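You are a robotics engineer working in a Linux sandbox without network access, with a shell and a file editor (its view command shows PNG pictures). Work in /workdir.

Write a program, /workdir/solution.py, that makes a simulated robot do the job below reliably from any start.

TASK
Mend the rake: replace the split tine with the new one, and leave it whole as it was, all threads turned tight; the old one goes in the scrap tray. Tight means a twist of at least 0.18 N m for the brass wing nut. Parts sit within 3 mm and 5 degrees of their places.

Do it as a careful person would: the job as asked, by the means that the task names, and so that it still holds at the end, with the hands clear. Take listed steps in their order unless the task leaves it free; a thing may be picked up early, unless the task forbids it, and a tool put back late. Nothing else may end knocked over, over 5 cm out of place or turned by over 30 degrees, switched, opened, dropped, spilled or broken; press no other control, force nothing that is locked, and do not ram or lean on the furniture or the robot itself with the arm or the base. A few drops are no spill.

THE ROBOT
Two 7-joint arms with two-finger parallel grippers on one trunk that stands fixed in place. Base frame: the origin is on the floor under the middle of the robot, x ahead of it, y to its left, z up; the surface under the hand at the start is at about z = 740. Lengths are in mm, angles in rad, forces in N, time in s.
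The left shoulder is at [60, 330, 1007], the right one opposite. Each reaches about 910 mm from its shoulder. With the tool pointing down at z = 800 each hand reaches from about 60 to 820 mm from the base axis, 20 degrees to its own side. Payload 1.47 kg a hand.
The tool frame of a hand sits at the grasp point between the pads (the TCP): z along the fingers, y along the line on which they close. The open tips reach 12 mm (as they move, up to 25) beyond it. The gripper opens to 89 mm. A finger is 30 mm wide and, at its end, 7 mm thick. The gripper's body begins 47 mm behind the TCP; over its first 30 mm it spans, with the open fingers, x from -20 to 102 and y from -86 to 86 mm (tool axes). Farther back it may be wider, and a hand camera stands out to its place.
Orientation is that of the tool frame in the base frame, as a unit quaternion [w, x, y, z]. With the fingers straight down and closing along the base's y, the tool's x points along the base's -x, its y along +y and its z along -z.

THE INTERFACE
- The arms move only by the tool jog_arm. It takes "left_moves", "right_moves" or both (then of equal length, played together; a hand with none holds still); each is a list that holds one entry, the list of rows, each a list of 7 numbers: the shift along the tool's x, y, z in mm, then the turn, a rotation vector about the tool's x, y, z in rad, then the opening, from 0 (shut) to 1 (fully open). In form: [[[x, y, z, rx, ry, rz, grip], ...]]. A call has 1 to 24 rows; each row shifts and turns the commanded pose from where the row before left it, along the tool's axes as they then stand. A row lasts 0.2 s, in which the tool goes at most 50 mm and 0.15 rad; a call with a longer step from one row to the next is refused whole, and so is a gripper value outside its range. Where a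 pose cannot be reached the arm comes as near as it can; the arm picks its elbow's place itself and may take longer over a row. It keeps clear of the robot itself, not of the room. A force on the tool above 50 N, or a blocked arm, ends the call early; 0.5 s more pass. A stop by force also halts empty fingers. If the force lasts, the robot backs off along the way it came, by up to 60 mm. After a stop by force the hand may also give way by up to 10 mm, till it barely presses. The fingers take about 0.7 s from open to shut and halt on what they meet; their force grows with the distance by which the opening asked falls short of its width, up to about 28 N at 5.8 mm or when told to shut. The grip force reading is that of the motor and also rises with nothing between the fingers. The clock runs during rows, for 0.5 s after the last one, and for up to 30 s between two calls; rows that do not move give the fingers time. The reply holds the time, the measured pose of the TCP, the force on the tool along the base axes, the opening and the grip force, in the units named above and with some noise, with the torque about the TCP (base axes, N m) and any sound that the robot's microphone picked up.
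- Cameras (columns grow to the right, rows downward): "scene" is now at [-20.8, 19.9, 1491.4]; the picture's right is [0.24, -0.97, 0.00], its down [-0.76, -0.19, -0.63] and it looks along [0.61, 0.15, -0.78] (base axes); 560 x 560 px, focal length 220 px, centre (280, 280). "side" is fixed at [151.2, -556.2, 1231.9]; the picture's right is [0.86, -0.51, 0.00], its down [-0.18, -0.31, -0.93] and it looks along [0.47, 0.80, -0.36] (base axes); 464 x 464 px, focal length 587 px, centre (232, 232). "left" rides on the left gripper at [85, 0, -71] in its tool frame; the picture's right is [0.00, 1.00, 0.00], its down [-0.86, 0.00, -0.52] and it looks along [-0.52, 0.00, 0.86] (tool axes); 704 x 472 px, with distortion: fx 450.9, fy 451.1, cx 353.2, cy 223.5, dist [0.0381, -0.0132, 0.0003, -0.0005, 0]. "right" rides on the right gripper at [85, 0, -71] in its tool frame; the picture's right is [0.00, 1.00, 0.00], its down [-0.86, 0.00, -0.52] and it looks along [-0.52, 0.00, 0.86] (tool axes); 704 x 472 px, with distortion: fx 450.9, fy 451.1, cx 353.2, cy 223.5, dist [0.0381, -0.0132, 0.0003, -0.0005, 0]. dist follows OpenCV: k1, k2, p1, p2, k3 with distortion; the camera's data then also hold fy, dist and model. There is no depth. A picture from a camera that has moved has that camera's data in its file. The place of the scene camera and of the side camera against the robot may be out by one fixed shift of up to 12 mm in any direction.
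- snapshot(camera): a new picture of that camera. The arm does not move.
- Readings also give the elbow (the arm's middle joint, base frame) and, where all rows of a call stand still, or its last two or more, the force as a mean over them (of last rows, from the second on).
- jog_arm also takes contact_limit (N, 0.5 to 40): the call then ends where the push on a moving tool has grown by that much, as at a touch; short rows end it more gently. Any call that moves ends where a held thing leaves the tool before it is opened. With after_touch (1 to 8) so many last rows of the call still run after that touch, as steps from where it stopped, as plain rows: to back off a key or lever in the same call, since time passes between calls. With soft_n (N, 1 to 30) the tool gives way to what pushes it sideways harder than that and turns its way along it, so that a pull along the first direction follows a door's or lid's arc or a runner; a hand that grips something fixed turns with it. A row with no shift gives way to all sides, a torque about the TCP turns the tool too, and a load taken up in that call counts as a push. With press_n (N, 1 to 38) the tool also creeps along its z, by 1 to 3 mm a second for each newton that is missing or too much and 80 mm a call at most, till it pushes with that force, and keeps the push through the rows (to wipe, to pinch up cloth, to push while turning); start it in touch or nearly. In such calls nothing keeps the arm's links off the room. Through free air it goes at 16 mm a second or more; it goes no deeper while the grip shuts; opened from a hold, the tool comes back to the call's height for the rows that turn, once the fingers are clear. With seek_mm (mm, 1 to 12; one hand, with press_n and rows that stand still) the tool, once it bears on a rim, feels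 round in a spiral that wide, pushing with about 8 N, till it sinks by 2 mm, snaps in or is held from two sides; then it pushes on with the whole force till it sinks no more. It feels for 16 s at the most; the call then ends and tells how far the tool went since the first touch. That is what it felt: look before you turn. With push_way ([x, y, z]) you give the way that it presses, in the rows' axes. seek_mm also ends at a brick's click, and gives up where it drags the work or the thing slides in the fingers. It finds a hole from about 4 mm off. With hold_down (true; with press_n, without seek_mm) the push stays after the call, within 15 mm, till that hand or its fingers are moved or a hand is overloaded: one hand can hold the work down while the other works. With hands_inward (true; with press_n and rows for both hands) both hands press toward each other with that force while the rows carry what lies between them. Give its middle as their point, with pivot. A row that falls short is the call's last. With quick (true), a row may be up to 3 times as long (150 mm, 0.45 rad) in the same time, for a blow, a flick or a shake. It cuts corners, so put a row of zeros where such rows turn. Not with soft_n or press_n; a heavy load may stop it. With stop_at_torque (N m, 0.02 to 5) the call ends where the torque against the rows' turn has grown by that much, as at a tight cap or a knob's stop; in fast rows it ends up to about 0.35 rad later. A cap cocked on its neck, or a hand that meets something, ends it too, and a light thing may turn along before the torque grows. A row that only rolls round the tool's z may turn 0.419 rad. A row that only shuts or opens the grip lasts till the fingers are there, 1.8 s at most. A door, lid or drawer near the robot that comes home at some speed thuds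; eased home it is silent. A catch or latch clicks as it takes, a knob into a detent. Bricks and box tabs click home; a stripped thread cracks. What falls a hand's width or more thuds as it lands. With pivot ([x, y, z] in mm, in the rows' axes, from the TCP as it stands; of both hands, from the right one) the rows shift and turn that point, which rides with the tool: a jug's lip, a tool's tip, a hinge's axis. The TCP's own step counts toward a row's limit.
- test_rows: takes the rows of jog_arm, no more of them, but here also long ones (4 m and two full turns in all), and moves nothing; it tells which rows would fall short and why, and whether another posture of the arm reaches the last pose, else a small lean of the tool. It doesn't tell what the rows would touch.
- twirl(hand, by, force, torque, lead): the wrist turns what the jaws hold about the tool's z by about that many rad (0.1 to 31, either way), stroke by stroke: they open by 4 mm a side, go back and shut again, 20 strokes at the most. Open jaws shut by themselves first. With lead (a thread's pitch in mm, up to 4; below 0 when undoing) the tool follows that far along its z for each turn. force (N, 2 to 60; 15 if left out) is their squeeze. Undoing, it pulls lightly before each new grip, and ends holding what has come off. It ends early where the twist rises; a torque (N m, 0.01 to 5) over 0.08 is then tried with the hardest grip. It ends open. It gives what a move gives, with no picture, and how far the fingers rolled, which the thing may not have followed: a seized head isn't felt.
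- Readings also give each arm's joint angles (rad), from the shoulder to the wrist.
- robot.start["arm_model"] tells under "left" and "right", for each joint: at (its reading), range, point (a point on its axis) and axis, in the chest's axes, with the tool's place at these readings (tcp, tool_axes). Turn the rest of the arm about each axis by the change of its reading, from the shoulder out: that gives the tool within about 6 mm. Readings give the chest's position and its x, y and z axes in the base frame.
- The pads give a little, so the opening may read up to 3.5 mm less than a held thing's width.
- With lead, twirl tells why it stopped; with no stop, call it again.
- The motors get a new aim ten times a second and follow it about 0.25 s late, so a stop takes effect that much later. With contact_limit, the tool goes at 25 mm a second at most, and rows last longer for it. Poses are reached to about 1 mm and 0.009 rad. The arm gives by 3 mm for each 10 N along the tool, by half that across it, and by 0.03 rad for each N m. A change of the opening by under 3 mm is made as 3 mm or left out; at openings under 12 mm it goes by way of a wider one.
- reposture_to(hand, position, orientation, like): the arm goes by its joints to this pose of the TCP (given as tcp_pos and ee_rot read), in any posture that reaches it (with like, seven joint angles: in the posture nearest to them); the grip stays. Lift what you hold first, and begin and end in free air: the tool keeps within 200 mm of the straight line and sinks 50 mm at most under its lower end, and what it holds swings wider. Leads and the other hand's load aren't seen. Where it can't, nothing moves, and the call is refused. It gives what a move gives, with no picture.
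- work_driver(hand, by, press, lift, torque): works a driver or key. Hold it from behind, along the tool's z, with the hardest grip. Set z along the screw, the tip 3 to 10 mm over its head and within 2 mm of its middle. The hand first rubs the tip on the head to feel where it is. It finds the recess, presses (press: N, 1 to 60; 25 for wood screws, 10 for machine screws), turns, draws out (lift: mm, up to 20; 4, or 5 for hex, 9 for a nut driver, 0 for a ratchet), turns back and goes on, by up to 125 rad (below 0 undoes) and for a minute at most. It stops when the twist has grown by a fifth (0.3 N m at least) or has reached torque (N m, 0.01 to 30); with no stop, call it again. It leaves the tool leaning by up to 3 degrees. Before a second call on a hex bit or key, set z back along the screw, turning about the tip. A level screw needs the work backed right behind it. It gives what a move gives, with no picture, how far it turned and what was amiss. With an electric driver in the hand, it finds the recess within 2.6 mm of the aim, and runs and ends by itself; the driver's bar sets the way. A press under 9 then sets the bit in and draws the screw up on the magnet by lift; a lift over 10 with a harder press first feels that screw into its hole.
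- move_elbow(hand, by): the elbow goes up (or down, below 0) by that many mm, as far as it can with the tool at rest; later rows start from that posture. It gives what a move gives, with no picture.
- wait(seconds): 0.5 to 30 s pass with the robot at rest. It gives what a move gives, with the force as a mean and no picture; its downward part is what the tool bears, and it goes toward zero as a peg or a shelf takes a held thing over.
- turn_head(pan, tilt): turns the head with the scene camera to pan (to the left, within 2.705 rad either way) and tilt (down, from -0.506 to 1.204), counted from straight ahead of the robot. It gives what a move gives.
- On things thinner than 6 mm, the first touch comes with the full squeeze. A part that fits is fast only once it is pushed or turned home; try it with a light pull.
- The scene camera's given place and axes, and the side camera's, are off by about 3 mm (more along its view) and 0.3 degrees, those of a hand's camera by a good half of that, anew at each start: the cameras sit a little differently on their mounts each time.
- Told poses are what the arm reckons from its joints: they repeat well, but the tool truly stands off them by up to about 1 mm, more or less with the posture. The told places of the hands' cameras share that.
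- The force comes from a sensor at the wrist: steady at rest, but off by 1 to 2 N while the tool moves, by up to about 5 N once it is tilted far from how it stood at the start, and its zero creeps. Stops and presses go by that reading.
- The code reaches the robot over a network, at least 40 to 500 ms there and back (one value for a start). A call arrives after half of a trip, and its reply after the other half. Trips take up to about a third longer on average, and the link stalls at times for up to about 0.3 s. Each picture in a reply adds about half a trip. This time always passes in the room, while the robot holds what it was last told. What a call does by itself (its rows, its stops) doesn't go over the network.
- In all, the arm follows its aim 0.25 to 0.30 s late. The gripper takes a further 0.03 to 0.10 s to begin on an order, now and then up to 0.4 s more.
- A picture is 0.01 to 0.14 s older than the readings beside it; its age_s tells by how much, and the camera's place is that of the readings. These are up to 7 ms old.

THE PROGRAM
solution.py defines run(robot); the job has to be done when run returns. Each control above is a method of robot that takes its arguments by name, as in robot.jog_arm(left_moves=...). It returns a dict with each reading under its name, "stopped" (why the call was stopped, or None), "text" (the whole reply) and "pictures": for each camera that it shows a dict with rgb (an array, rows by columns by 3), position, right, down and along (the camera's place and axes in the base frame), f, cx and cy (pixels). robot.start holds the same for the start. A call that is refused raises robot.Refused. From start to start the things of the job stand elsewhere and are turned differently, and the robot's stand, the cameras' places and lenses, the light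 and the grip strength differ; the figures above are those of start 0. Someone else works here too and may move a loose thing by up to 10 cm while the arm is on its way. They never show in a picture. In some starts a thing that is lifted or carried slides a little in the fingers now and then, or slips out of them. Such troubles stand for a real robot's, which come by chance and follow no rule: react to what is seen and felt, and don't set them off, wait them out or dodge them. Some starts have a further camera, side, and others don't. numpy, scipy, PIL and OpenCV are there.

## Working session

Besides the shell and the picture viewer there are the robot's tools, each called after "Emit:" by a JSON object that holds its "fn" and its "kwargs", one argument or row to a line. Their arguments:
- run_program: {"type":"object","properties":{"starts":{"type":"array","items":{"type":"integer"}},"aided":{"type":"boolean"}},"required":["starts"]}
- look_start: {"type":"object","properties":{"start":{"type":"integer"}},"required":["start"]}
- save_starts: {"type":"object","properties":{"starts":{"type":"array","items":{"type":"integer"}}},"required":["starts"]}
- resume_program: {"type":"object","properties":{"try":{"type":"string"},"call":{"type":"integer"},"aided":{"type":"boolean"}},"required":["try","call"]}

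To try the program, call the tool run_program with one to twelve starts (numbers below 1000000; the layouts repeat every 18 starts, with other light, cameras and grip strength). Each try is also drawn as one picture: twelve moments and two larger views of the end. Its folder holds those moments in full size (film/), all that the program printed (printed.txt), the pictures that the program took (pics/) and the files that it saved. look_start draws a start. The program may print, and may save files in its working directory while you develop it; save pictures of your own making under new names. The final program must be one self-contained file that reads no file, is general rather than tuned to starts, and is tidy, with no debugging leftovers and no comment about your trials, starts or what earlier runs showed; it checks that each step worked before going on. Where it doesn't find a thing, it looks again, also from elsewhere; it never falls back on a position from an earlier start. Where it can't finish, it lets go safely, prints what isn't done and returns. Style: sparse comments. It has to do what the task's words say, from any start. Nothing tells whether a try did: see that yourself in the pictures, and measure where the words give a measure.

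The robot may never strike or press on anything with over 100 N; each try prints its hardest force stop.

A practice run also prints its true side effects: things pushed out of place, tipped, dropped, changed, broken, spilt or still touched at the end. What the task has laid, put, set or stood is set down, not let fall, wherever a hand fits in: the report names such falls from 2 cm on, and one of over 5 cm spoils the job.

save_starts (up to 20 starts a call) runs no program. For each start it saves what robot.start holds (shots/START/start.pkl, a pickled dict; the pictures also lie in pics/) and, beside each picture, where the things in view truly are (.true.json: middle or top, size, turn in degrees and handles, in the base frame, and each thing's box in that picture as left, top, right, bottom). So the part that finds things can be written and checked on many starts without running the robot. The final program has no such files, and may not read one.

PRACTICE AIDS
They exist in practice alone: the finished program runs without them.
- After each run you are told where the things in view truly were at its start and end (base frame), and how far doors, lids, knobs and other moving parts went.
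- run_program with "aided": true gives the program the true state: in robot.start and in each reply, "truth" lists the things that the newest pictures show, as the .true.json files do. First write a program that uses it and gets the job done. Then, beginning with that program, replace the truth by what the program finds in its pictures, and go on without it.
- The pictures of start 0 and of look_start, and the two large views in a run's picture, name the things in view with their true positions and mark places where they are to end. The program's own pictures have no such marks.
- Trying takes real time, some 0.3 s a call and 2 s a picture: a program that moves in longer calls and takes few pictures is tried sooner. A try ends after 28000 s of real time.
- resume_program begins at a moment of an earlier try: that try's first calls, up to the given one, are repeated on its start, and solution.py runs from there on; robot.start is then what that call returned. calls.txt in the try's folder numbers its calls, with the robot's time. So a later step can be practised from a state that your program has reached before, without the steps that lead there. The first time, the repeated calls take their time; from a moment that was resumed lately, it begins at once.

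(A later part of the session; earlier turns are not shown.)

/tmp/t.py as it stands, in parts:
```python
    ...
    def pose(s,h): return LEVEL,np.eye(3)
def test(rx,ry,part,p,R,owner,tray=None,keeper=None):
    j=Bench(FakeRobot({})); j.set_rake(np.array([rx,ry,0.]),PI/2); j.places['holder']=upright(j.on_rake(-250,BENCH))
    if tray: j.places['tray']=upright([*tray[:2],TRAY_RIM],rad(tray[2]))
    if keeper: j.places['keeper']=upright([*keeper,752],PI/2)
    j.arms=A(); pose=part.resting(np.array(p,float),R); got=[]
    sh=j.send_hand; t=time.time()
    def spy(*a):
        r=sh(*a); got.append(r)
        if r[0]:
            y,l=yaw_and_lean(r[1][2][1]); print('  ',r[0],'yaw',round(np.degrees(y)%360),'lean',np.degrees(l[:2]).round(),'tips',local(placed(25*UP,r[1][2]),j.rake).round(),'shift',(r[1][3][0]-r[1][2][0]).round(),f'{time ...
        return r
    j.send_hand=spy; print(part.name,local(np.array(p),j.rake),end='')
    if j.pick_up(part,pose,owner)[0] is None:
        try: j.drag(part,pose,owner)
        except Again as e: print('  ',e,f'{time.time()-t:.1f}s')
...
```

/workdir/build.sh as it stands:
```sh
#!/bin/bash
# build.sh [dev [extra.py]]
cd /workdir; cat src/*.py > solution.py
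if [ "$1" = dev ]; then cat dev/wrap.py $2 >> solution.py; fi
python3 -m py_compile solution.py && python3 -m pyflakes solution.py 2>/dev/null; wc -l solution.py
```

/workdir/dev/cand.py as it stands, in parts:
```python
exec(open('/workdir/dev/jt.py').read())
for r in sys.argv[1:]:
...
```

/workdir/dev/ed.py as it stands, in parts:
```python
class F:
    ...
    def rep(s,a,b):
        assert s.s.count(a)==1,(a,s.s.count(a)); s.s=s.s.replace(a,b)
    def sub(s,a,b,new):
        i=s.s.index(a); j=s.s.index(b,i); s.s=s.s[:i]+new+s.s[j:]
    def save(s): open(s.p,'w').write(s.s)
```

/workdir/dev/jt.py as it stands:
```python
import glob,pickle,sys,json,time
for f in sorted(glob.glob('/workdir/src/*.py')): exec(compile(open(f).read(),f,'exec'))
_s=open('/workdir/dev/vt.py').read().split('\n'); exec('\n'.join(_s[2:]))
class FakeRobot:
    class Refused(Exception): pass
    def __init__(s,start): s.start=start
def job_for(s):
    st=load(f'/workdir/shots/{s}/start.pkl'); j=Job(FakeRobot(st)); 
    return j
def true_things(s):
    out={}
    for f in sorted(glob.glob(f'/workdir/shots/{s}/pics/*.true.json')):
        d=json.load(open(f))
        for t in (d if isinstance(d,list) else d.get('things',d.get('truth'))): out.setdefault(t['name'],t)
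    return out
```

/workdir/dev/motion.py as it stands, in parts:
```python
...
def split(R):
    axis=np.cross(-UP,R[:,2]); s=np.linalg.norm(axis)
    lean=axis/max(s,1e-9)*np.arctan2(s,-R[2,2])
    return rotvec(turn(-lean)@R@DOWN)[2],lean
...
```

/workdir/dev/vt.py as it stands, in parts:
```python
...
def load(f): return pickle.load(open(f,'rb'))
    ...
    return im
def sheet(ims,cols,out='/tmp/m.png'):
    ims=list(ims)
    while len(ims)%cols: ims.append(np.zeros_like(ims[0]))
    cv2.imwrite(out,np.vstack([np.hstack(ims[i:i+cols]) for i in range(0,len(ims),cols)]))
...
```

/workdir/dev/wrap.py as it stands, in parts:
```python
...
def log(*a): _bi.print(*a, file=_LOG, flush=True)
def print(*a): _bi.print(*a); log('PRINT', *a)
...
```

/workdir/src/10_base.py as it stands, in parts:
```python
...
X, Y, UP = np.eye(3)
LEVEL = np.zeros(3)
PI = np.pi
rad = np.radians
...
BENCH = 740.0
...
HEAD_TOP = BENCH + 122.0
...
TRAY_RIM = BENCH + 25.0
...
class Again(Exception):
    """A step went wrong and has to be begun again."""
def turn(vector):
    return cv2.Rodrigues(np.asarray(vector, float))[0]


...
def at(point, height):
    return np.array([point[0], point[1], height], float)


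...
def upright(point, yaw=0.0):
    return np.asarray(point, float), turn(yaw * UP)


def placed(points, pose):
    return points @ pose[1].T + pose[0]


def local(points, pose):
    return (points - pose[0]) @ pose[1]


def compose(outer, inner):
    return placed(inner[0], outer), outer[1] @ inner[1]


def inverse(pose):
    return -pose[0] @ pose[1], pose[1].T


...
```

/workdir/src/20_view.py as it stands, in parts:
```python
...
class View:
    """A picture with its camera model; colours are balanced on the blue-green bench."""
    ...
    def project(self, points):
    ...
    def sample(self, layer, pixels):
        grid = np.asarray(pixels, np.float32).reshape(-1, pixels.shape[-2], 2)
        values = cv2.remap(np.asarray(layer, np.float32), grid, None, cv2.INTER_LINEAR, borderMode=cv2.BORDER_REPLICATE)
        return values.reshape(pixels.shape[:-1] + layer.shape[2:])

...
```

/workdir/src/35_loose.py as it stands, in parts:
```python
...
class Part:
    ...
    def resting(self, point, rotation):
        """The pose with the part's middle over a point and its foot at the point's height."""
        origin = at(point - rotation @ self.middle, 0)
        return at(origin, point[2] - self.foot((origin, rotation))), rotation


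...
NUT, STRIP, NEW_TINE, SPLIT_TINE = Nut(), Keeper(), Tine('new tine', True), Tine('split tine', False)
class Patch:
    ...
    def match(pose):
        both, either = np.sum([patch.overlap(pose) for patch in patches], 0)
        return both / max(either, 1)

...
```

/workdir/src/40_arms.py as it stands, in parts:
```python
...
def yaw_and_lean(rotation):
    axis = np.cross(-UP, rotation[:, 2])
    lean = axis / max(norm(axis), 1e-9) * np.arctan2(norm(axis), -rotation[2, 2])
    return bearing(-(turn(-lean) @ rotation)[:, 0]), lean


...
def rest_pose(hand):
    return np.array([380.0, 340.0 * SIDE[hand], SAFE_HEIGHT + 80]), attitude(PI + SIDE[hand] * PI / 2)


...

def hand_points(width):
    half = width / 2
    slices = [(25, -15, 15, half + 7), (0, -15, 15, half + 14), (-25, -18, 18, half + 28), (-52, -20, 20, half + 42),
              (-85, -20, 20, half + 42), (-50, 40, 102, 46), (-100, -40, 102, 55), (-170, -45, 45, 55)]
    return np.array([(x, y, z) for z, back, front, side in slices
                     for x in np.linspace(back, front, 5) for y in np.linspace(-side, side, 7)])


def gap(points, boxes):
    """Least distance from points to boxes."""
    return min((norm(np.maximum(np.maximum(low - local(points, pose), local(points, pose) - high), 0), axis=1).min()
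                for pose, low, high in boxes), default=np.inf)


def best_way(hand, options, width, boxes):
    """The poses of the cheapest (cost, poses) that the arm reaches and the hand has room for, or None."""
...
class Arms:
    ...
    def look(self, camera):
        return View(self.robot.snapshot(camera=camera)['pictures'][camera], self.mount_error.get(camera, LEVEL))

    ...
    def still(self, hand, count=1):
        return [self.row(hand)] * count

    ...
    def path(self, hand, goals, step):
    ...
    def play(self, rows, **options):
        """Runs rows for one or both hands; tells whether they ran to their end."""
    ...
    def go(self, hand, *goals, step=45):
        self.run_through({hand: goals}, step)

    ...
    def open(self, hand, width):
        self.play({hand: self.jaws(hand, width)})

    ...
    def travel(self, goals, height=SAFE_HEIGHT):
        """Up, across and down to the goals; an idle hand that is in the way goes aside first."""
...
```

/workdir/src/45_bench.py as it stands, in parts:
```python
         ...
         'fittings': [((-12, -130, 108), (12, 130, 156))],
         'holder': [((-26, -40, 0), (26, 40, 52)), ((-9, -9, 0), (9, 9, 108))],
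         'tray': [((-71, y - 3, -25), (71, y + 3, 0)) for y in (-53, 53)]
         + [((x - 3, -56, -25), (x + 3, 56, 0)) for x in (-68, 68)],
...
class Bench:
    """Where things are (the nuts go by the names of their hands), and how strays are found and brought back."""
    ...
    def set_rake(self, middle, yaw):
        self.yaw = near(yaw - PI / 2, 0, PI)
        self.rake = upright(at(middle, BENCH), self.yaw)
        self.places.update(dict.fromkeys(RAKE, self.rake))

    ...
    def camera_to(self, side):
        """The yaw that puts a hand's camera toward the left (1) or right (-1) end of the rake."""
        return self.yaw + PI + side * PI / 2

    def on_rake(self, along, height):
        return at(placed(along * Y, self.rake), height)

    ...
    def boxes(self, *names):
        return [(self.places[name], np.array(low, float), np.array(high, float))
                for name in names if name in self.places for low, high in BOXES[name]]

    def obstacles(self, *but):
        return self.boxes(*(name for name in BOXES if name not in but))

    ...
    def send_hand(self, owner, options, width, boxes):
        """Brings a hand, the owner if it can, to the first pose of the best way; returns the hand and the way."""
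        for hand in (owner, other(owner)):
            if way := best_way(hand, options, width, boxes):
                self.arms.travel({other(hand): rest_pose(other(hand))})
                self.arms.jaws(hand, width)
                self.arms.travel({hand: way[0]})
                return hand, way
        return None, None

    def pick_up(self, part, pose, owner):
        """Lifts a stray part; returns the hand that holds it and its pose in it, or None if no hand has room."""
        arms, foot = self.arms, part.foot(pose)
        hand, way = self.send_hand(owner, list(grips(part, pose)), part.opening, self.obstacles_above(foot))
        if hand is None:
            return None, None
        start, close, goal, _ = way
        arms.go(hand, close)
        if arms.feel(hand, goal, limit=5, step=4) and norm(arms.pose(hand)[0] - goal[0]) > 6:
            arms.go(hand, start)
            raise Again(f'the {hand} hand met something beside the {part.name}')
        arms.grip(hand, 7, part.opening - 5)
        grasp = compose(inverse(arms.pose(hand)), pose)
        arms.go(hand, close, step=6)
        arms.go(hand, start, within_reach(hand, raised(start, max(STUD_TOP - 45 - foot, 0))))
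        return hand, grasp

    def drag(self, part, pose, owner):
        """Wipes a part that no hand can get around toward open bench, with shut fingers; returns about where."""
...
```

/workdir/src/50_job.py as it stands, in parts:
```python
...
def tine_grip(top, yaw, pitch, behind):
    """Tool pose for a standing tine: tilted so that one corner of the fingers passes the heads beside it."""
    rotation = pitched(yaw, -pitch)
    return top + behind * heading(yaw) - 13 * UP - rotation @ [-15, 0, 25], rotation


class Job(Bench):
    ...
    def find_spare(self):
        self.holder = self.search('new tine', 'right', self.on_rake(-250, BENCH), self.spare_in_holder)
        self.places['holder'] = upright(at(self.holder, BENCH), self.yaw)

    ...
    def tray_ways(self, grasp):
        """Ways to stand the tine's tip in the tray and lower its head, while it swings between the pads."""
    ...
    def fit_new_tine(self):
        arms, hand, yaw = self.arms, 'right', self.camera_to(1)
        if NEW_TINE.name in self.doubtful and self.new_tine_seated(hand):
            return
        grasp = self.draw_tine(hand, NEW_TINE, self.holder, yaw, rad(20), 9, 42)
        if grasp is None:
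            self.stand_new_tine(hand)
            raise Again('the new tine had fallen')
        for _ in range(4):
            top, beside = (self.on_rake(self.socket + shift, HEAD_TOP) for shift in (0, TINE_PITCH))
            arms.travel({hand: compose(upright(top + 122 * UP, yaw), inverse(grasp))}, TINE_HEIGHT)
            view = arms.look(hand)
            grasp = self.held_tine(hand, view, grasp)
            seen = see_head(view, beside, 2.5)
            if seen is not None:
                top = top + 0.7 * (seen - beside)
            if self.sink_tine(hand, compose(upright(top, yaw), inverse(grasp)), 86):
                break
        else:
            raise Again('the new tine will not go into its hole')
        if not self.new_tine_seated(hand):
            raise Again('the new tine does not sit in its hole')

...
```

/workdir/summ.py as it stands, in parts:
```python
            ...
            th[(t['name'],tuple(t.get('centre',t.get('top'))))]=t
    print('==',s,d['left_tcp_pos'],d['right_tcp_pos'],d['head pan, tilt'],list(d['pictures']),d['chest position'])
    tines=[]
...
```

```bash
cd /workdir && awk '/^[0-9]+ /{n=$1} (n>=283&&n<=288)||(n>=307&&n<=311)||(n>=328&&n<=332)' runs/018_start414/log.txt | dev/fl 230 | sed 's/ j=.*//' ; echo; awk '/^[0-9]+ /{n=$1} (n>=238&&n<=243)||(n>=262&&n<=266)||(n>=321&&n<=325)' runs/018_start404/log.txt | dev/fl 230 | sed 's/ j=.*//'; cat runs/018_start404/printed.txt | tail -22
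```

```text
283 refit_keeper.take_keeper.travel t=528.7 l p=[395.9 126.4 810.4] y=267.2 F=[-0.2 0.6 0.8] T=-0.01 w=35.6
284 snap left refit_keeper.take_keeper
 see_keeper -> ([393.91 82.6 752.] -1.622)
285 take_keeper.reach_for.go t=530.0 l p=[396.7 138.1 791.2] y=266.7 F=[-0.3 1.0 0.6] T=-0.01 w=35.6
286 take_keeper.reach_for.feel t=532.0 l p=[397.2 137.3 766.1] y=267.2 F=[-0.1 0.6 0.3] T=0.0 w=35.6
287 take_keeper._gripped.grip t=533.2 l p=[397.1 137.3 766.2] y=267.2 F=[-0.2 0.8 0.2] T=0.0 w=22.0
 take_keeper -> <[-54.77 -0. 14.29] z=[0.0 0.0 -1.0]>
288 refit_keeper.align_keeper.travel t=534.6 l p=[396.7 137.0 916.7] y=267.2 F=[-0.3 0.7 0.2] T=-0.01 w=0.0
 >> stopped in row 4 (left hand): the held thing left the tool
PRINT Setback: a part slipped out of the left hand.
307 snap left refit_keeper.take_keeper
 see_keeper -> ([387.84 89.63 752.] -1.586)
308 take_keeper.reach_for.go t=562.8 l p=[389.0 144.3 790.9] y=269.3 F=[-0.3 0.9 0.5] T=-0.02 w=36.4
309 take_keeper.reach_for.feel t=564.6 l p=[388.6 145.2 766.2] y=268.7 F=[0.0 0.7 0.4] T=0.0 w=36.4
310 take_keeper._gripped.grip t=565.8 l p=[388.5 145.4 766.1] y=268.7 F=[-0.3 0.8 0.5] T=-0.01 w=22.0
 take_keeper -> <[-55.81 0. 13.94] z=[0.0 0.0 -1.0]>
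311 refit_keeper.align_keeper.travel t=568.2 l p=[546.4 135.4 936.1] y=270.3 F=[0.1 0.9 0.2] T=-0.02 w=0.0
 >> heard: thud | stopped in row 10 (left hand): the held thing left the tool
PRINT Setback: a part slipped out of the left hand.
328 pick_up.send_hand.travel t=594.3 r p=[380.2 -339.5 1016.3] y=90.2 F=[0.3 -0.3 0.6] T=0.01 w=35.6
329 pick_up.send_hand.travel t=598.9 l p=[485.1 83.0 838.1] y=89.1 F=[0.1 0.2 0.2] T=0.0 w=38.0
330 bring_back.pick_up.go t=600.1 l p=[490.7 82.0 798.9] y=89.2 F=[0.3 0.5 0.1] T=-0.02 w=38.0
331 bring_back.pick_up.feel t=601.9 l p=[492.9 82.2 784.0] y=89.2 F=[-0.8 0.1 0.5] T=-0.05 w=38.0
 >> stopped in row 6 (left hand): touch
332 bring_back.pick_up.go t=603.3 l p=[484.8 82.6 838.9] y=89.2 F=[0.0 0.7 0.2] T=-0.02 w=38.0
PRINT Setback: the left hand met something beside the keeper.

238 pick_up.send_hand.travel t=442.8 r p=[529.7 35.8 836.1] y=278.4 F=[0.0 -0.1 0.0] T=-0.01 w=38.3
239 bring_back.pick_up.go t=444.0 r p=[530.1 37.3 795.7] y=278.4 F=[-0.1 0.4 0.3] T=-0.01 w=38.3
240 bring_back.pick_up.feel t=446.4 r p=[529.2 37.6 766.5] y=278.4 F=[-0.1 0.0 0.3] T=-0.01 w=38.3
241 pick_up._gripped.grip t=447.6 r p=[529.2 37.6 766.6] y=278.9 F=[-0.9 0.6 1.5] T=-0.15 w=22.0
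242 bring_back.pick_up.go t=449.6 r p=[530.2 36.5 795.6] y=278.4 F=[-0.2 0.2 -0.4] T=-0.01 w=22.0
243 bring_back.pick_up.go t=451.4 r p=[529.9 37.9 937.9] y=278.4 F=[-0.4 0.2 0.1] T=-0.01 w=0.0
 >> heard: thud | stopped in row 7 (right hand): the held thing left the tool
PRINT Setback: a part slipped out of the right hand.
262 pick_up.send_hand.travel t=486.1 r p=[523.0 33.1 836.5] y=280.1 F=[-0.2 0.3 0.1] T=-0.01 w=38.0
263 bring_back.pick_up.go t=487.3 r p=[523.4 32.8 795.7] y=280.1 F=[-0.2 0.0 0.1] T=-0.01 w=38.0
264 bring_back.pick_up.feel t=489.8 r p=[523.6 32.8 765.5] y=280.1 F=[-0.2 0.1 0.0] T=-0.01 w=38.0
265 pick_up._gripped.grip t=491.0 r p=[523.7 33.0 766.8] y=280.1 F=[-0.4 0.6 1.0] T=0.01 w=22.0
266 bring_back.pick_up.go t=493.0 r p=[523.1 33.4 795.7] y=280.1 F=[-0.1 0.7 0.0] T=-0.01 w=0.0
 >> stopped in row 7 (right hand): the held thing left the tool
PRINT Setback: a part slipped out of the right hand.
321 snap right refit_keeper.take_keeper
 see_keeper -> ([389.09 -34.43 752.] -1.515)
322 take_keeper.reach_for.go t=592.3 r p=[392.7 -89.6 790.5] y=93.4 F=[0.2 0.1 0.4] T=0.0 w=36.0
323 take_keeper.reach_for.feel t=594.1 r p=[392.2 -89.0 766.7] y=93.5 F=[0.1 0.3 0.7] T=0.0 w=36.0
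324 take_keeper._gripped.grip t=595.4 r p=[392.3 -89.0 766.8] y=93.0 F=[-0.1 0.4 0.4] T=0.0 w=22.0
 take_keeper -> <[-54.64 0. 14.88] z=[0.0 0.0 -1.0]>
325 refit_keeper.align_keeper.travel t=596.7 r p=[391.7 -88.2 926.5] y=93.2 F=[0.0 0.6 0.6] T=-0.01 w=0.0
 >> stopped in row 4 (right hand): the held thing left the tool
PRINT Setback: a part slipped out of the right hand.
Setback: a part slipped out of the left hand.
Setback: a part slipped out of the right hand.
Setback: a part slipped out of the right hand.
Setback: a part slipped out of the left hand.
Setback: a part slipped out of the right hand.
Setback: a part slipped out of the right hand.
Setback: a part slipped out of the right hand.
Setback: a part slipped out of the right hand.
Setback: the keeper is no longer where it was.
Setback: a part slipped out of the right hand.
Setback: a part slipped out of the left hand.
Setback: a part slipped out of the right hand.
Setback: there is no room for a hand around the nut.
Setback: there is no room for a hand around the nut.
Setback: there is no room for a hand around the nut.
Setback: there is no room for a hand around the nut.
Setback: the nut will not lie as it should.
Not done: screw the nuts tight.
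time 1339.8 calls 728
```

```bash
cd /workdir && python3 - <<'E'
import glob,re,os
for d in sorted(glob.glob('runs/*')):
    f=d+'/log.txt'
    if not os.path.exists(f): continue
    L=open(f).read().split('\n'); s='';step=''
    for i,l in enumerate(L):
        if l.startswith('STEP'): step=l.split()[1]
        if re.match(r'\d+ \S*\.grip ',l): s+={'remove_nuts':'n','remove_keeper':'k','scrap_split_tine':'s','fit_new_tine':'t','refit_keeper':'K','screw_nuts':'N'}.get(step,'?')
        if 'INJECTED' in l: s+='(i)'
        if 'held thing left' in l and '>>' in l:
            s+='(REAL)' if ' w=0.0' in L[i-1] or ' w=0.0' in L[i-2] else '(left)'
    print(d[5:],s)
E
grep -il "slip\|slid" runs/012_start312/* 2>/dev/null | head; ls runs/012_start312 | grep -v pkl | grep -v state_
```

```text
006_start0 (REAL)
006_start12 
006_start2 
006_start5 
008_start200 nnkstKNN
008_start206 nnkstKNN
008_start210 nnkstKNN
008_start213 nnks
009_start200 ?
010_start200 NN
011_start0 
011_start5 
012_start301 nnkstKNN
012_start305 nnkstKNN
012_start312 nnk(REAL)kstKNN
012_start319 nnkstKNN
012_start327 nnkstKN(REAL)
012_start334 nnkstKNN
012_start340 nnkstKNN
012_start347 nnkstKNN
013_start400 n(i)n(i)nnnn(REAL)n(left)
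013_start403 n(i)nn(REAL)
013_start407 n(i)(REAL)n(REAL)n
013_start410 n(i)(left)nn(i)(REAL)nk(i)
014_start407 
015_start400 n(i)nnnn(i)nnk(i)s(i)st(i)
015_start403 n(i)nn(i)nnk(i)ks(i)t(i)tt(REAL)tttK(i)KN(i)N(i)NNN
015_start407 n(i)nn(i)nk(i)ks(i)
015_start410 n(i)nn(i)nnnnk(i)s(i)st(i)K(i)KKKN(i)N(i)
016_start410 n(i)n(i)n(i)nk(i)ks(i)
017_start410 
018_start401 n(i)nn(i)nnk(i)ks(i)st(i)
018_start404 n(i)nn(i)nk(i)ks(i)st(i)K(i)K(REAL)K(REAL)KK(REAL)KN(i)NNN(i)
018_start409 n(i)nn(i)nnnnk(i)ks(i)st(i)tttttK(i)KKN(i)N(i)N
018_start414 n(i)nn(REAL)nn(i)nk(i)ks(i)st(i)tK(i)K(REAL)K(REAL)
runs/012_start312/log.txt
runs/012_start312/printed.txt
runs/012_start312/solution.py
calls.txt
film
film.png
log.txt
pics
printed.txt
solution.py
```

```bash
cd /workdir && cat > /tmp/x1.py <<'E'
def _main(job):
    arms = job.arms
    pic = arms.robot.start['pictures']['side']
    eye, along = np.array(pic['position']), np.array(pic['along'])
    right, down = np.array(pic['right']), np.array(pic['down'])
    arms.travel({'left': rest_pose('left')})
    p = eye + 380 * along + 60 * down
    R = np.c_[-along, right, down]
    R = np.c_[np.cross(right, down), right, down]
    R = np.c_[-R[:, 0], -R[:, 1], R[:, 2]] if R[:, 0] @ along < 0 else R
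    arms.go('right', (p, R))
    for w in (88.8, 46, 38, 30, 16, 0):
        arms.open('right', w); arms.play({'right': arms.still('right', 2)}); arms.look('side')
    arms.go('right', (p, R @ turn(PI / 2 * UP)))
    for w in (0, 38):
        arms.open('right', w); arms.look('side')
E
./build.sh dev /tmp/x1.py
```

```text
1868 solution.py
```

Emit:
{"fn": "run_program", "kwargs": {
  "starts": [0],
  "aided": true
}}

```text
start 0: the program ran to its end; ended at 36 s after 25 calls; force stops 0; side effects: none; picture: runs/019_start0/film.png
truly, at the start (base frame, mm): tine middle [570.0, 164.0, 812.0], turned -90.0 degrees; tine middle [570.0, 136.0, 812.0], turned -90.0 degrees; tine middle [570.0, 108.0, 812.0], turned -90.0 degrees; tine middle [570.0, 80.0, 812.0], turned -90.0 degrees; tine middle [570.0, -170.0, 798.0], turned -90.0 degrees; tine middle [570.0, 24.0, 812.0], turned -90.0 degrees; tine middle [570.0, -4.0, 812.0], turned -90.0 degrees; keeper strip middle [570.0, 80.0, 868.0], turned -90.0 degrees; brass wing nut middle [570.0, 192.0, 884.0], turned -90.0 degrees; brass wing nut middle [570.0, -32.0, 884.0], turned -90.0 degrees; split tine middle [570.0, 52.0, 812.0], turned -90.0 degrees; rake scrap top [664.0, 287.0, 744.0], turned -64.0 degrees; olive rake middle [684.0, 80.0, 853.0], turned -90.0 degrees; scrap tray middle [664.0, 287.0, 752.0], turned -64.0 degrees
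truly, at the end (base frame, mm): tine middle [570.0, 164.0, 812.0], turned -90.0 degrees; tine middle [570.0, 136.0, 812.0], turned -90.0 degrees; tine middle [570.0, 108.0, 812.0], turned -90.0 degrees; tine middle [570.0, 80.0, 812.0], turned -90.0 degrees; tine middle [570.0, -170.0, 798.0], turned -90.0 degrees; tine middle [570.0, 24.0, 812.0], turned -90.0 degrees; tine middle [570.0, -4.0, 812.0], turned -90.0 degrees; keeper strip middle [570.0, 80.0, 868.0], turned -90.0 degrees; brass wing nut middle [570.0, 192.0, 884.0], turned -90.0 degrees; brass wing nut middle [570.0, -32.0, 884.0], turned -90.0 degrees; split tine middle [570.0, 52.0, 812.0], turned -90.0 degrees; rake scrap top [664.0, 287.0, 744.0], turned -64.0 degrees; olive rake middle [684.0, 80.0, 853.0], turned -90.0 degrees; scrap tray middle [664.0, 287.0, 752.0], turned -64.0 degrees
time 35.0 calls 25
```

```bash
cd /workdir && ls runs/019_start0 | head -30 && cat > /tmp/a.py <<'E'
exec(open('/workdir/dev/jt.py').read())
ims=[]
for f in sorted(glob.glob('/workdir/runs/019_start0/*side.pkl')):
    d=load(f); v=View(d['pic']); r=d['rep']; w,x,y,z=r['right_ee_rot']
    pose=np.array(r['right_tcp_pos']),Rotation.from_quat([x,y,z,w]).as_matrix()
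    im=cv2.resize(d['pic']['rgb'],None,fx=1.0,fy=1.0).copy()
    for p in v.project(placed(hand_points(r['right_grip_width']),pose)): cv2.circle(im,tuple(int(k) for k in p),1,(255,0,0),-1)
    cv2.putText(im,str(r['right_grip_width']),(5,20),0,0.6,(255,255,0),2)
    ims.append(im[:400])
cv2.imwrite('/tmp/m.png',np.vstack([np.hstack([ims[k] for k in (0,2,5)]),np.hstack([ims[k] for k in (3,6,7)])])[...,::-1])
E
python3 /tmp/a.py
```

```text
005__main_side.pkl
008__main_side.pkl
011__main_side.pkl
014__main_side.pkl
017__main_side.pkl
020__main_side.pkl
023__main_side.pkl
025__main_side.pkl
calls.txt
film
film.png
log.txt
pics
printed.txt
solution.py
```

View /tmp/m.png

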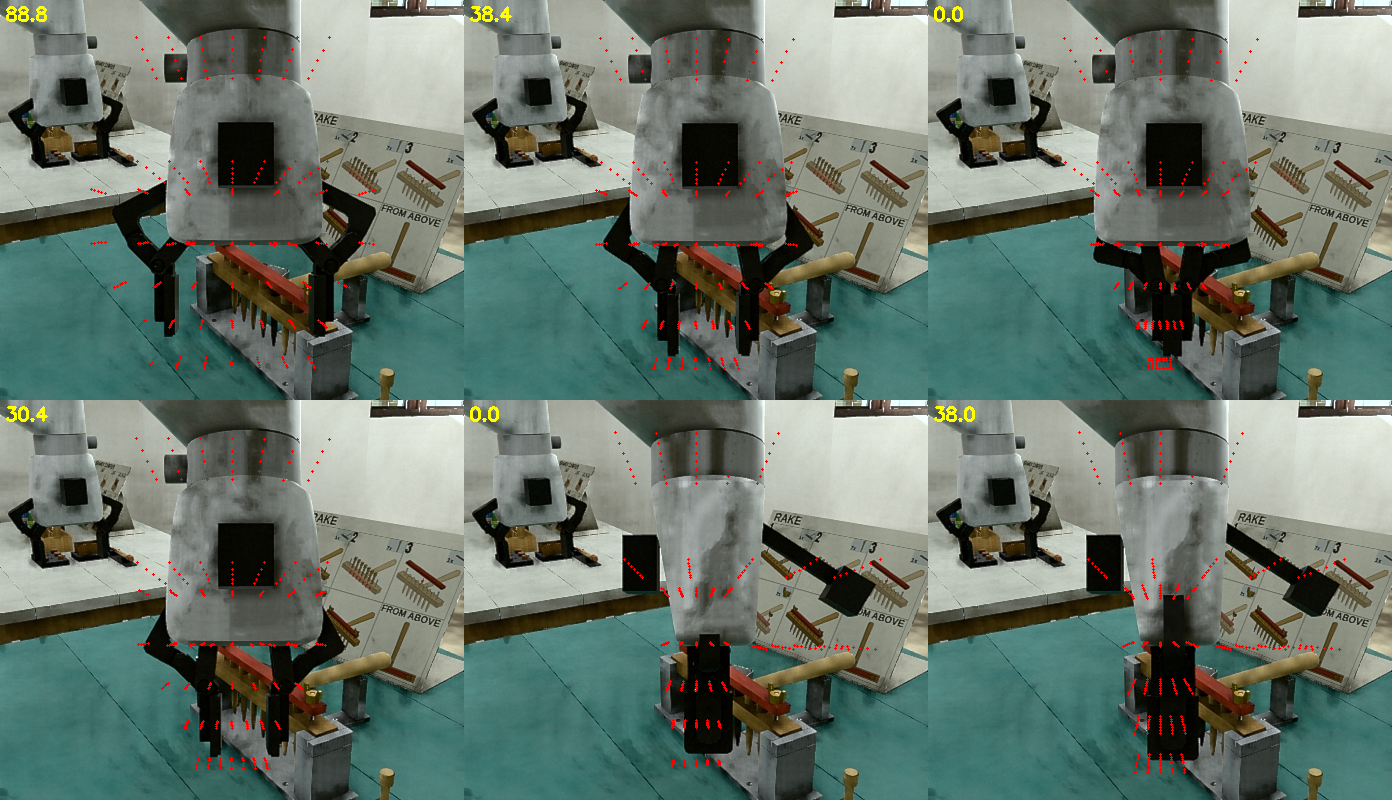

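```bash
cd /workdir && cat > /tmp/a.py <<'E'
exec(open('/workdir/dev/jt.py').read())
ims=[]
fs=sorted(glob.glob('/workdir/runs/019_start0/*side.pkl'))
for k in (0,1,3,5,6):
    d=load(fs[k]); v=View(d['pic'],np.array([-7.5,6.0,0])); r=d['rep']; w,x,y,z=r['right_ee_rot']
    pose=np.array(r['right_tcp_pos']),Rotation.from_quat([x,y,z,w]).as_matrix()
    S=1.6; a=np.arange(-100 if k<6 else -70,100 if k<6 else 120,1/S); b=np.arange(-200,40,1/S)
    A,B=np.meshgrid(a,b); P=np.stack([0*A,A,B] if k<6 else [A,0*A,B],-1)
    im=v.sample(d['pic']['rgb'],v.project(placed(P,pose))); im=(255*(im/255)**0.7).astype(np.uint8).copy()
    for t in range(-200,121,20):
        i=int((t-a[0])*S); j=int((t-b[0])*S); c=(255,0,0) if t==0 else (255,255,0)
        im[::3,i:i+1]=c if i>=0 else im[::3,i:i+1]; im[j:j+1,::3]=c
    cv2.putText(im,str(r['right_grip_width']),(5,20),0,0.6,(255,0,0),2)
    ims.append(im)
cv2.imwrite('/tmp/m.png',np.hstack(ims)[...,::-1])
E
python3 /tmp/a.py
```

```text
(no output)
```

View /tmp/m.png

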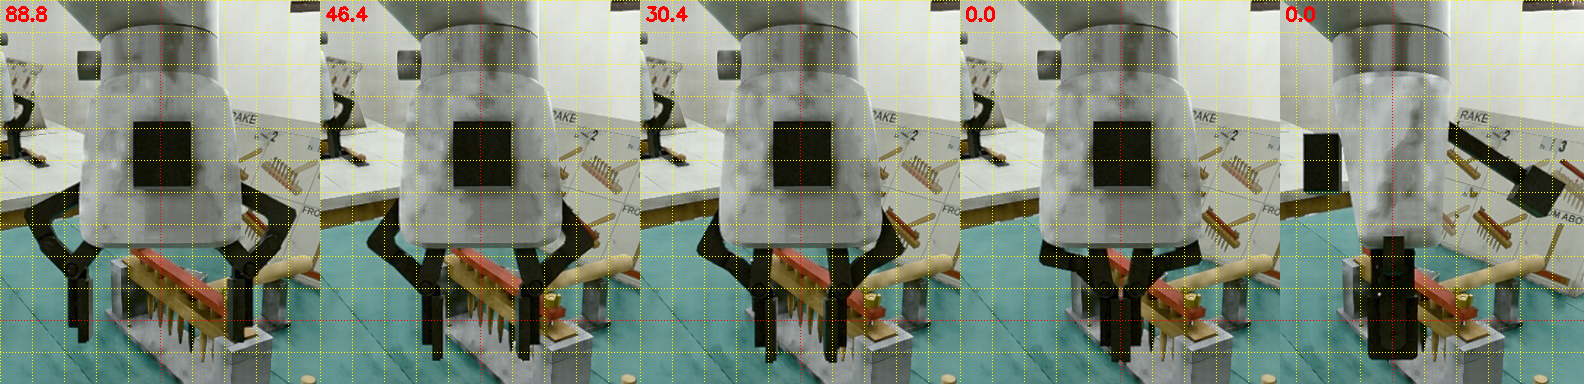

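```bash
cd /workdir && mkdir -p bak/src_018 && cp src/*.py bak/src_018/ && cat > /tmp/e.py <<'E'
exec(open('/workdir/dev/ed.py').read())
f=F('40_arms.py')
f.sub('def hand_points(width):','def gap(','''def hand_points(width):
    """Points on the fingertips, fingers, knuckles, body, camera and wrist, in the tool's frame."""
    half = width / 2
    slices = [(25, -15, 15, half + 7), (10, -15, 15, half + 14), (-16, -15, 15, half + 15), (-28, -13, 13, half + 33),
              (-38, -13, 13, half + 49), (-58, -13, 13, half + 49), (-48, -22, 30, 50), (-100, -33, 35, 50),
              (-82, -56, -32, 18), (-116, -56, -32, 18), (-62, 70, 102, 24), (-100, 40, 105, 24), (-170, -40, 40, 52)]
    return np.array([(x, y, z) for z, back, front, side in slices
                     for x in np.linspace(back, front, 5) for y in np.linspace(-side, side, 7)])


''')
f.save()
f=F('45_bench.py')
f.rep("""         'holder': [((-26, -40, 0), (26, 40, 52)), ((-9, -9, 0), (9, 9, 108))],
""","""         'holder': [((-26, -40, 0), (26, 40, 52))], 'spare': [((-9, -9, 0), (9, 9, 108))],
""")
f.rep("""            raise Again(f'the {hand} hand met something beside the {part.name}')
""","""            return None, None
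""")
f.save()
f=F('50_job.py')
f.rep("self.places['holder'] = upright(","self.places['holder'] = self.places['spare'] = upright(")
f.rep("""        arms, hand, yaw = self.arms, 'right', self.camera_to(1)
""","""        arms, hand, yaw = self.arms, 'right', self.camera_to(1)
        self.places.pop('spare', None)
""")
f.save()
E
python3 /tmp/e.py
cat > /tmp/tr.py <<'E'
exec(open('/workdir/dev/jt.py').read())
new=hand_points
def old(width):
    half = width / 2
    slices = [(25, -15, 15, half + 7), (0, -15, 15, half + 14), (-25, -18, 18, half + 28), (-52, -20, 20, half + 42),
              (-85, -20, 20, half + 42), (-50, 40, 102, 46), (-100, -40, 102, 55), (-170, -45, 45, 55)]
    return np.array([(x, y, z) for z, back, front, side in slices for x in np.linspace(back, front, 5) for y in np.linspace(-side, side, 7)])
for s in range(18):
    T=true_things(s); j=job_for(s); k=T['keeper strip']; t=T['scrap tray']
    c=lambda t: np.array(t.get('centre',t.get('middle')),float)
    j.set_rake(c(k),rad(k['yaw'])); j.tray=(at(c(t),TRAY_RIM),rad(t['yaw'])); j.places['tray']=upright(*j.tray)
    j.places['left']=upright(placed(np.array([-150,215,0]),j.rake),PI/2); j.places['keeper']=upright(placed(np.array([-165,0,12]),j.rake),PI/2)
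    top=j.on_rake(0,HEAD_TOP); g=compose(inverse(tine_grip(top,j.camera_to(-1),rad(30),6)),upright(top,j.camera_to(-1)))
    out=f'{s:2d} {local(j.tray[0],j.rake)[:2].round()} {t["yaw"]:5.0f}'
    for hand_points in (old,new):
        w=best_way('left',j.tray_ways(g),26,j.obstacles('tray'))
        if w is None: out+=' | None'; continue
        y,l=yaw_and_lean(w[-1][1]); out+=f" | yaw {np.degrees(y)%360:4.0f} lean {np.degrees(l[:2]).round()} room(new) {min(gap(placed(new(26),p),j.obstacles('tray')) for p in w):.0f} tray {min(gap(placed(new(26),p),j.boxes('tray')) for p in w):.0f}"
    print(out)
E
python3 /tmp/tr.py; sed -i "s/j.places\['holder'\]=upright(j.on_rake(-250,BENCH))/j.places['holder']=upright(j.on_rake(-250,BENCH)); spare and j.places.update(spare=j.places['holder'])/; s/keeper=None):/keeper=None,spare=False):/" /tmp/t.py; cat >> /tmp/t.py <<'E'
for sp in (False,True):
  for rx,ry in ((620,-20),(670,130),(570,-120)):
    for a,rest in ((0,0),(60,2),(150,2),(250,2),(330,2)):
        test(rx,ry,NUT,(rx+10,ry-182,740 if rest else 740),turn(rad(a)*UP)@NUT.rests[rest],'right',spare=sp)
E
python3 /tmp/t.py
```

```text
 0 [ 94. 207.]   -64 | yaw  116 lean [ 0. -0.] room(new) 20 tray 5 | yaw  116 lean [ 0. -0.] room(new) 20 tray 5
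 1 [143. 157.]   -78 | yaw  282 lean [ 0. -0.] room(new) 45 tray 5 | yaw  282 lean [ 0. -0.] room(new) 45 tray 5
keeper [-58.   5.   0.]   right yaw 270 lean [ -0. -50.] tips [-36.   5.   8.] shift [-80.   0.   0.] 1.0s
keeper [-80.  -5.   0.]   left yaw 90 lean [ -0. -10.] tips [-80.  -5.   5.] shift [-12.   0. 129.] 0.1s
nut [  42. -200.    0.]   right yaw 150 lean [10. 17.] tips [  32. -194.    8.] shift [ 69. -40.   0.] 0.5s
nut [ 28. 376.   4.]   left yaw 180 lean [ 0. -0.] tips [ 28. 376.  12.] shift [  0. -50.   0.] 0.3s
new tine [ -75. -123.    0.]   right yaw 267 lean [ 39. -13.] tips [ -78. -134.   11.] shift [-15. -44. 113.] 0.1s
new tine [-55. -37.   0.]   right yaw 270 lean [ -0. -35.] tips [-44. -37.   8.] shift [-50.   0.   0.] 0.8s
new tine [-40. -37.   8.]   right yaw 270 lean [ -0. -50.] tips [-29. -37.  16.] shift [-50.   0.   0.] 0.9s
new tine [   0. -185.    0.]   there is no room for a hand around the new tine 0.1s
new tine [ 60. -60.   0.]   right yaw 120 lean [30. 18.] tips [ 54. -50.   8.] shift [ 40. -69.   0.] 0.4s
split tine [ 60. 100.   0.]   left yaw 150 lean [ 0. -0.] tips [ 81. 137.   8.] shift [40. 69.  0.] 0.4s
split tine [ 60. 100.   0.]   there is no room for a hand around the split tine 0.2s
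split tine [ 62. 306.   4.]   left yaw 261 lean [ -2. -10.] tips [ 69. 350.   8.] shift [-12.   2. 129.] 0.1s
split tine [ 47. 299.   0.]   left yaw 222 lean [ 0. -0.] tips [ 17. 272.   1.] shift [  0.   0. 130.] 0.0s
nut [  10. -182.    0.]   there is no room for a hand around the nut 0.3s
nut [  10. -182.    0.]   there is no room for a hand around the nut 0.4s
nut [  10. -182.    0.]   there is no room for a hand around the nut 0.3s
nut [  10. -182.    0.]   right yaw 90 lean [ 0. -0.] tips [  -3. -191.    8.] shift [-80.   0.   0.] 0.3s
nut [  10. -182.    0.]   right yaw 180 lean [ -0. -50.] tips [  -7. -182.    8.] shift [-80.   0.   0.] 0.3s
nut [  10. -182.    0.]   there is no room for a hand around the nut 0.3s
nut [  10. -182.    0.]   there is no room for a hand around the nut 0.3s
nut [  10. -182.    0.]   there is no room for a hand around the nut 0.2s
nut [  10. -182.    0.]   right yaw 90 lean [ 0. -0.] tips [  -3. -191.    8.] shift [-80.   0.   0.] 0.3s
nut [  10. -182.    0.]   right yaw 180 lean [ -0. -50.] tips [  -7. -182.    8.] shift [-80.   0.   0.] 0.2s
nut [  10. -182.    0.]   right yaw 150 lean [10. 17.] tips [  25. -184.    8.] shift [ 69. -40.   0.] 0.3s
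nut [  10. -182.    0.]   there is no room for a hand around the nut 0.4s
nut [  10. -182.    0.]   right yaw 150 lean [10. 17.] tips [  26. -184.    8.] shift [ 69. -40.   0.] 0.3s
nut [  10. -182.    0.]   right yaw 90 lean [ 0. -0.] tips [  -3. -191.    8.] shift [-80.   0.   0.] 0.3s
nut [  10. -182.    0.]   right yaw 180 lean [ -0. -50.] tips [  -7. -182.    8.] shift [-80.   0.   0.] 0.3s
nut [  10. -182.    0.]   there is no room for a hand around the nut 0.2s
nut [  10. -182.    0.]   there is no room for a hand around the nut 0.4s
nut [  10. -182.    0.]   there is no room for a hand around the nut 0.3s
nut [  10. -182.    0.]   right yaw 90 lean [ 0. -0.] tips [  -3. -191.    8.] shift [-80.   0.   0.] 0.3s
nut [  10. -182.    0.]   right yaw 180 lean [ -0. -50.] tips [  -7. -182.    8.] shift [-80.   0.   0.] 0.3s
nut [  10. -182.    0.]   there is no room for a hand around the nut 0.3s
nut [  10. -182.    0.]   there is no room for a hand around the nut 0.3s
nut [  10. -182.    0.]   there is no room for a hand around the nut 0.2s
nut [  10. -182.    0.]   right yaw 90 lean [ 0. -0.] tips [  -3. -191.    8.] shift [-80.   0.   0.] 0.3s
nut [  10. -182.    0.]   right yaw 180 lean [ -0. -50.] tips [  -7. -182.    8.] shift [-80.   0.   0.] 0.3s
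nut [  10. -182.    0.]   right yaw 150 lean [10. 17.] tips [  25. -184.    8.] shift [ 69. -40.   0.] 0.2s
nut [  10. -182.    0.]   there is no room for a hand around the nut 0.5s
nut [  10. -182.    0.]   right yaw 150 lean [10. 17.] tips [  26. -184.    8.] shift [ 69. -40.   0.] 0.4s
nut [  10. -182.    0.]   right yaw 90 lean [ 0. -0.] tips [  -3. -191.    8.] shift [-80.   0.   0.] 0.3s
nut [  10. -182.    0.]   right yaw 180 lean [ -0. -50.] tips [  -7. -182.    8.] shift [-80.   0.   0.] 0.4sTraceback (most recent call last):
  File "/tmp/tr.py", line 9, in <module>
    T=true_things(s); j=job_for(s); k=T['keeper strip']; t=T['scrap tray']
                                                           ~^^^^^^^^^^^^^^
KeyError: 'scrap tray'
```

```bash
cd /workdir && sed -i "s/t=T\['scrap tray'\]/t=T.get('scrap tray')\n    if not t: continue/" /tmp/tr.py && python3 /tmp/tr.py; cat > dev/cover.py <<'E'
exec(open('/workdir/dev/jt.py').read())
from multiprocessing import Pool
class A:
    def __getattr__(s,n): return lambda *a,**k: None
    def pose(s,h): return LEVEL,np.eye(3)
def one(seed):
    r=np.random.default_rng(seed); kind=seed%5
    while True:
        rx,ry=r.choice([570,620,670]),r.choice([-120,-70,-20,30,80,130])
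        j=Bench(FakeRobot({})); j.set_rake(np.array([rx,ry,0.]),PI/2); j.places['holder']=upright(j.on_rake(-250,BENCH))
        part,owner,c,sd=[(NUT,'right',(0,-130),55),(NUT,'left',(0,130),55),(SPLIT_TINE,'left',(0,40),60),(NEW_TINE,'right',(0,-150),70),(STRIP,['left','right'][int(ry<0)],(-30,0),50)][kind]
        if part is not NEW_TINE and r.random()<0.6: j.places['spare']=j.places['holder']
        yaw=r.uniform(0,2*PI) if part is not STRIP else PI/2+r.normal(0,0.2)
        rest=part.rests[r.choice([0,2,2,4])] if part is NUT else part.rests[0]
        p=np.array([rx+c[0]+r.normal(0,sd),ry+c[1]+r.normal(0,sd*(0.4 if part is STRIP else 1)),740.])
        pose=part.resting(p,turn(yaw*UP)@rest); pts=placed(part.points,pose)
        pts=np.vstack([pts,np.linspace(pts[0],pts[-1],20)])
        if gap(pts,j.obstacles())>0.5: break
    j.arms=A(); res='pick'
    if j.pick_up(part,pose,owner)[0] is None:
        try: j.drag(part,pose,owner); res='drag'
        except Again: res='none'
    return kind,res,rx,ry,local(p,j.rake)[:2].round().tolist(),round(np.degrees(yaw)),'spare' in j.places
if __name__=='__main__':
    out=Pool(4).map(one,range(500))
    for k in range(5):
        o=[x for x in out if x[0]==k]; print(k,{r:sum(x[1]==r for x in o) for r in ('pick','drag','none')})
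        if len(sys.argv)>1: print('   ',' '.join(f"{x[2]},{x[3]}:{x[4][0]:.0f},{x[4][1]:.0f}/{x[5]}{'s'*x[6]}" for x in o if x[1]=='none'))
E
nproc; time python3 dev/cover.py v
```

```text
 0 [ 94. 207.]   -64 | yaw  116 lean [ 0. -0.] room(new) 20 tray 5 | yaw  116 lean [ 0. -0.] room(new) 20 tray 5
 1 [143. 157.]   -78 | yaw  282 lean [ 0. -0.] room(new) 45 tray 5 | yaw  282 lean [ 0. -0.] room(new) 45 tray 5
 8 [-118.  293.]   -60 | yaw  300 lean [ 0. -0.] room(new) 72 tray 5 | yaw  300 lean [ 0. -0.] room(new) 72 tray 5
 9 [-10. 311.]   -60 | yaw  300 lean [ 0. -0.] room(new) 111 tray 5 | yaw  300 lean [ 0. -0.] room(new) 111 tray 5
10 [ 25. 294.]   -98 | yaw  262 lean [ 0. -0.] room(new) 118 tray 5 | yaw  262 lean [ 0. -0.] room(new) 118 tray 5
12 [ 31. 326.]   -66 | yaw  114 lean [ 0. -0.] room(new) 41 tray 5 | yaw  114 lean [ 0. -0.] room(new) 41 tray 5
15 [-93. 309.]  -118 | yaw  242 lean [ 0. -0.] room(new) 108 tray 5 | yaw  242 lean [ 0. -0.] room(new) 108 tray 5
16 [-74. 288.]  -117 | yaw  243 lean [ 0. -0.] room(new) 99 tray 5 | yaw  243 lean [ 0. -0.] room(new) 99 tray 5
2
0 {'pick': 78, 'drag': 10, 'none': 12}
    670,80:62,-124/186 620,-120:51,-133/250 670,80:92,-141/197 670,-70:76,-97/43 670,80:83,-121/309 670,130:101,-119/323s 570,-70:65,-53/279s 670,-120:67,-107/231 620,130:76,-78/192s 570,130:52,-37/120 670,130:56,-54/257s 620,130:66,-91/132s
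1 {'pick': 81, 'drag': 13, 'none': 6}
    670,-20:73,106/24s 620,80:59,44/246 670,-20:60,127/293s 620,-20:58,65/103 670,-120:115,60/54s 620,-120:69,88/243
2 {'pick': 81, 'drag': 14, 'none': 5}
    670,30:85,-99/39s 670,-70:246,21/88s 670,-120:95,62/160s 620,-120:88,61/333s 620,-70:61,84/287s
3 {'pick': 85, 'drag': 11, 'none': 4}
    670,80:119,-79/256 670,130:73,-88/257 620,-20:-8,-199/357 670,130:51,-167/272
4 {'pick': 80, 'drag': 20, 'none': 0}
    
real	0m33.733s
user	1m5.897s
sys	0m0.088s
```

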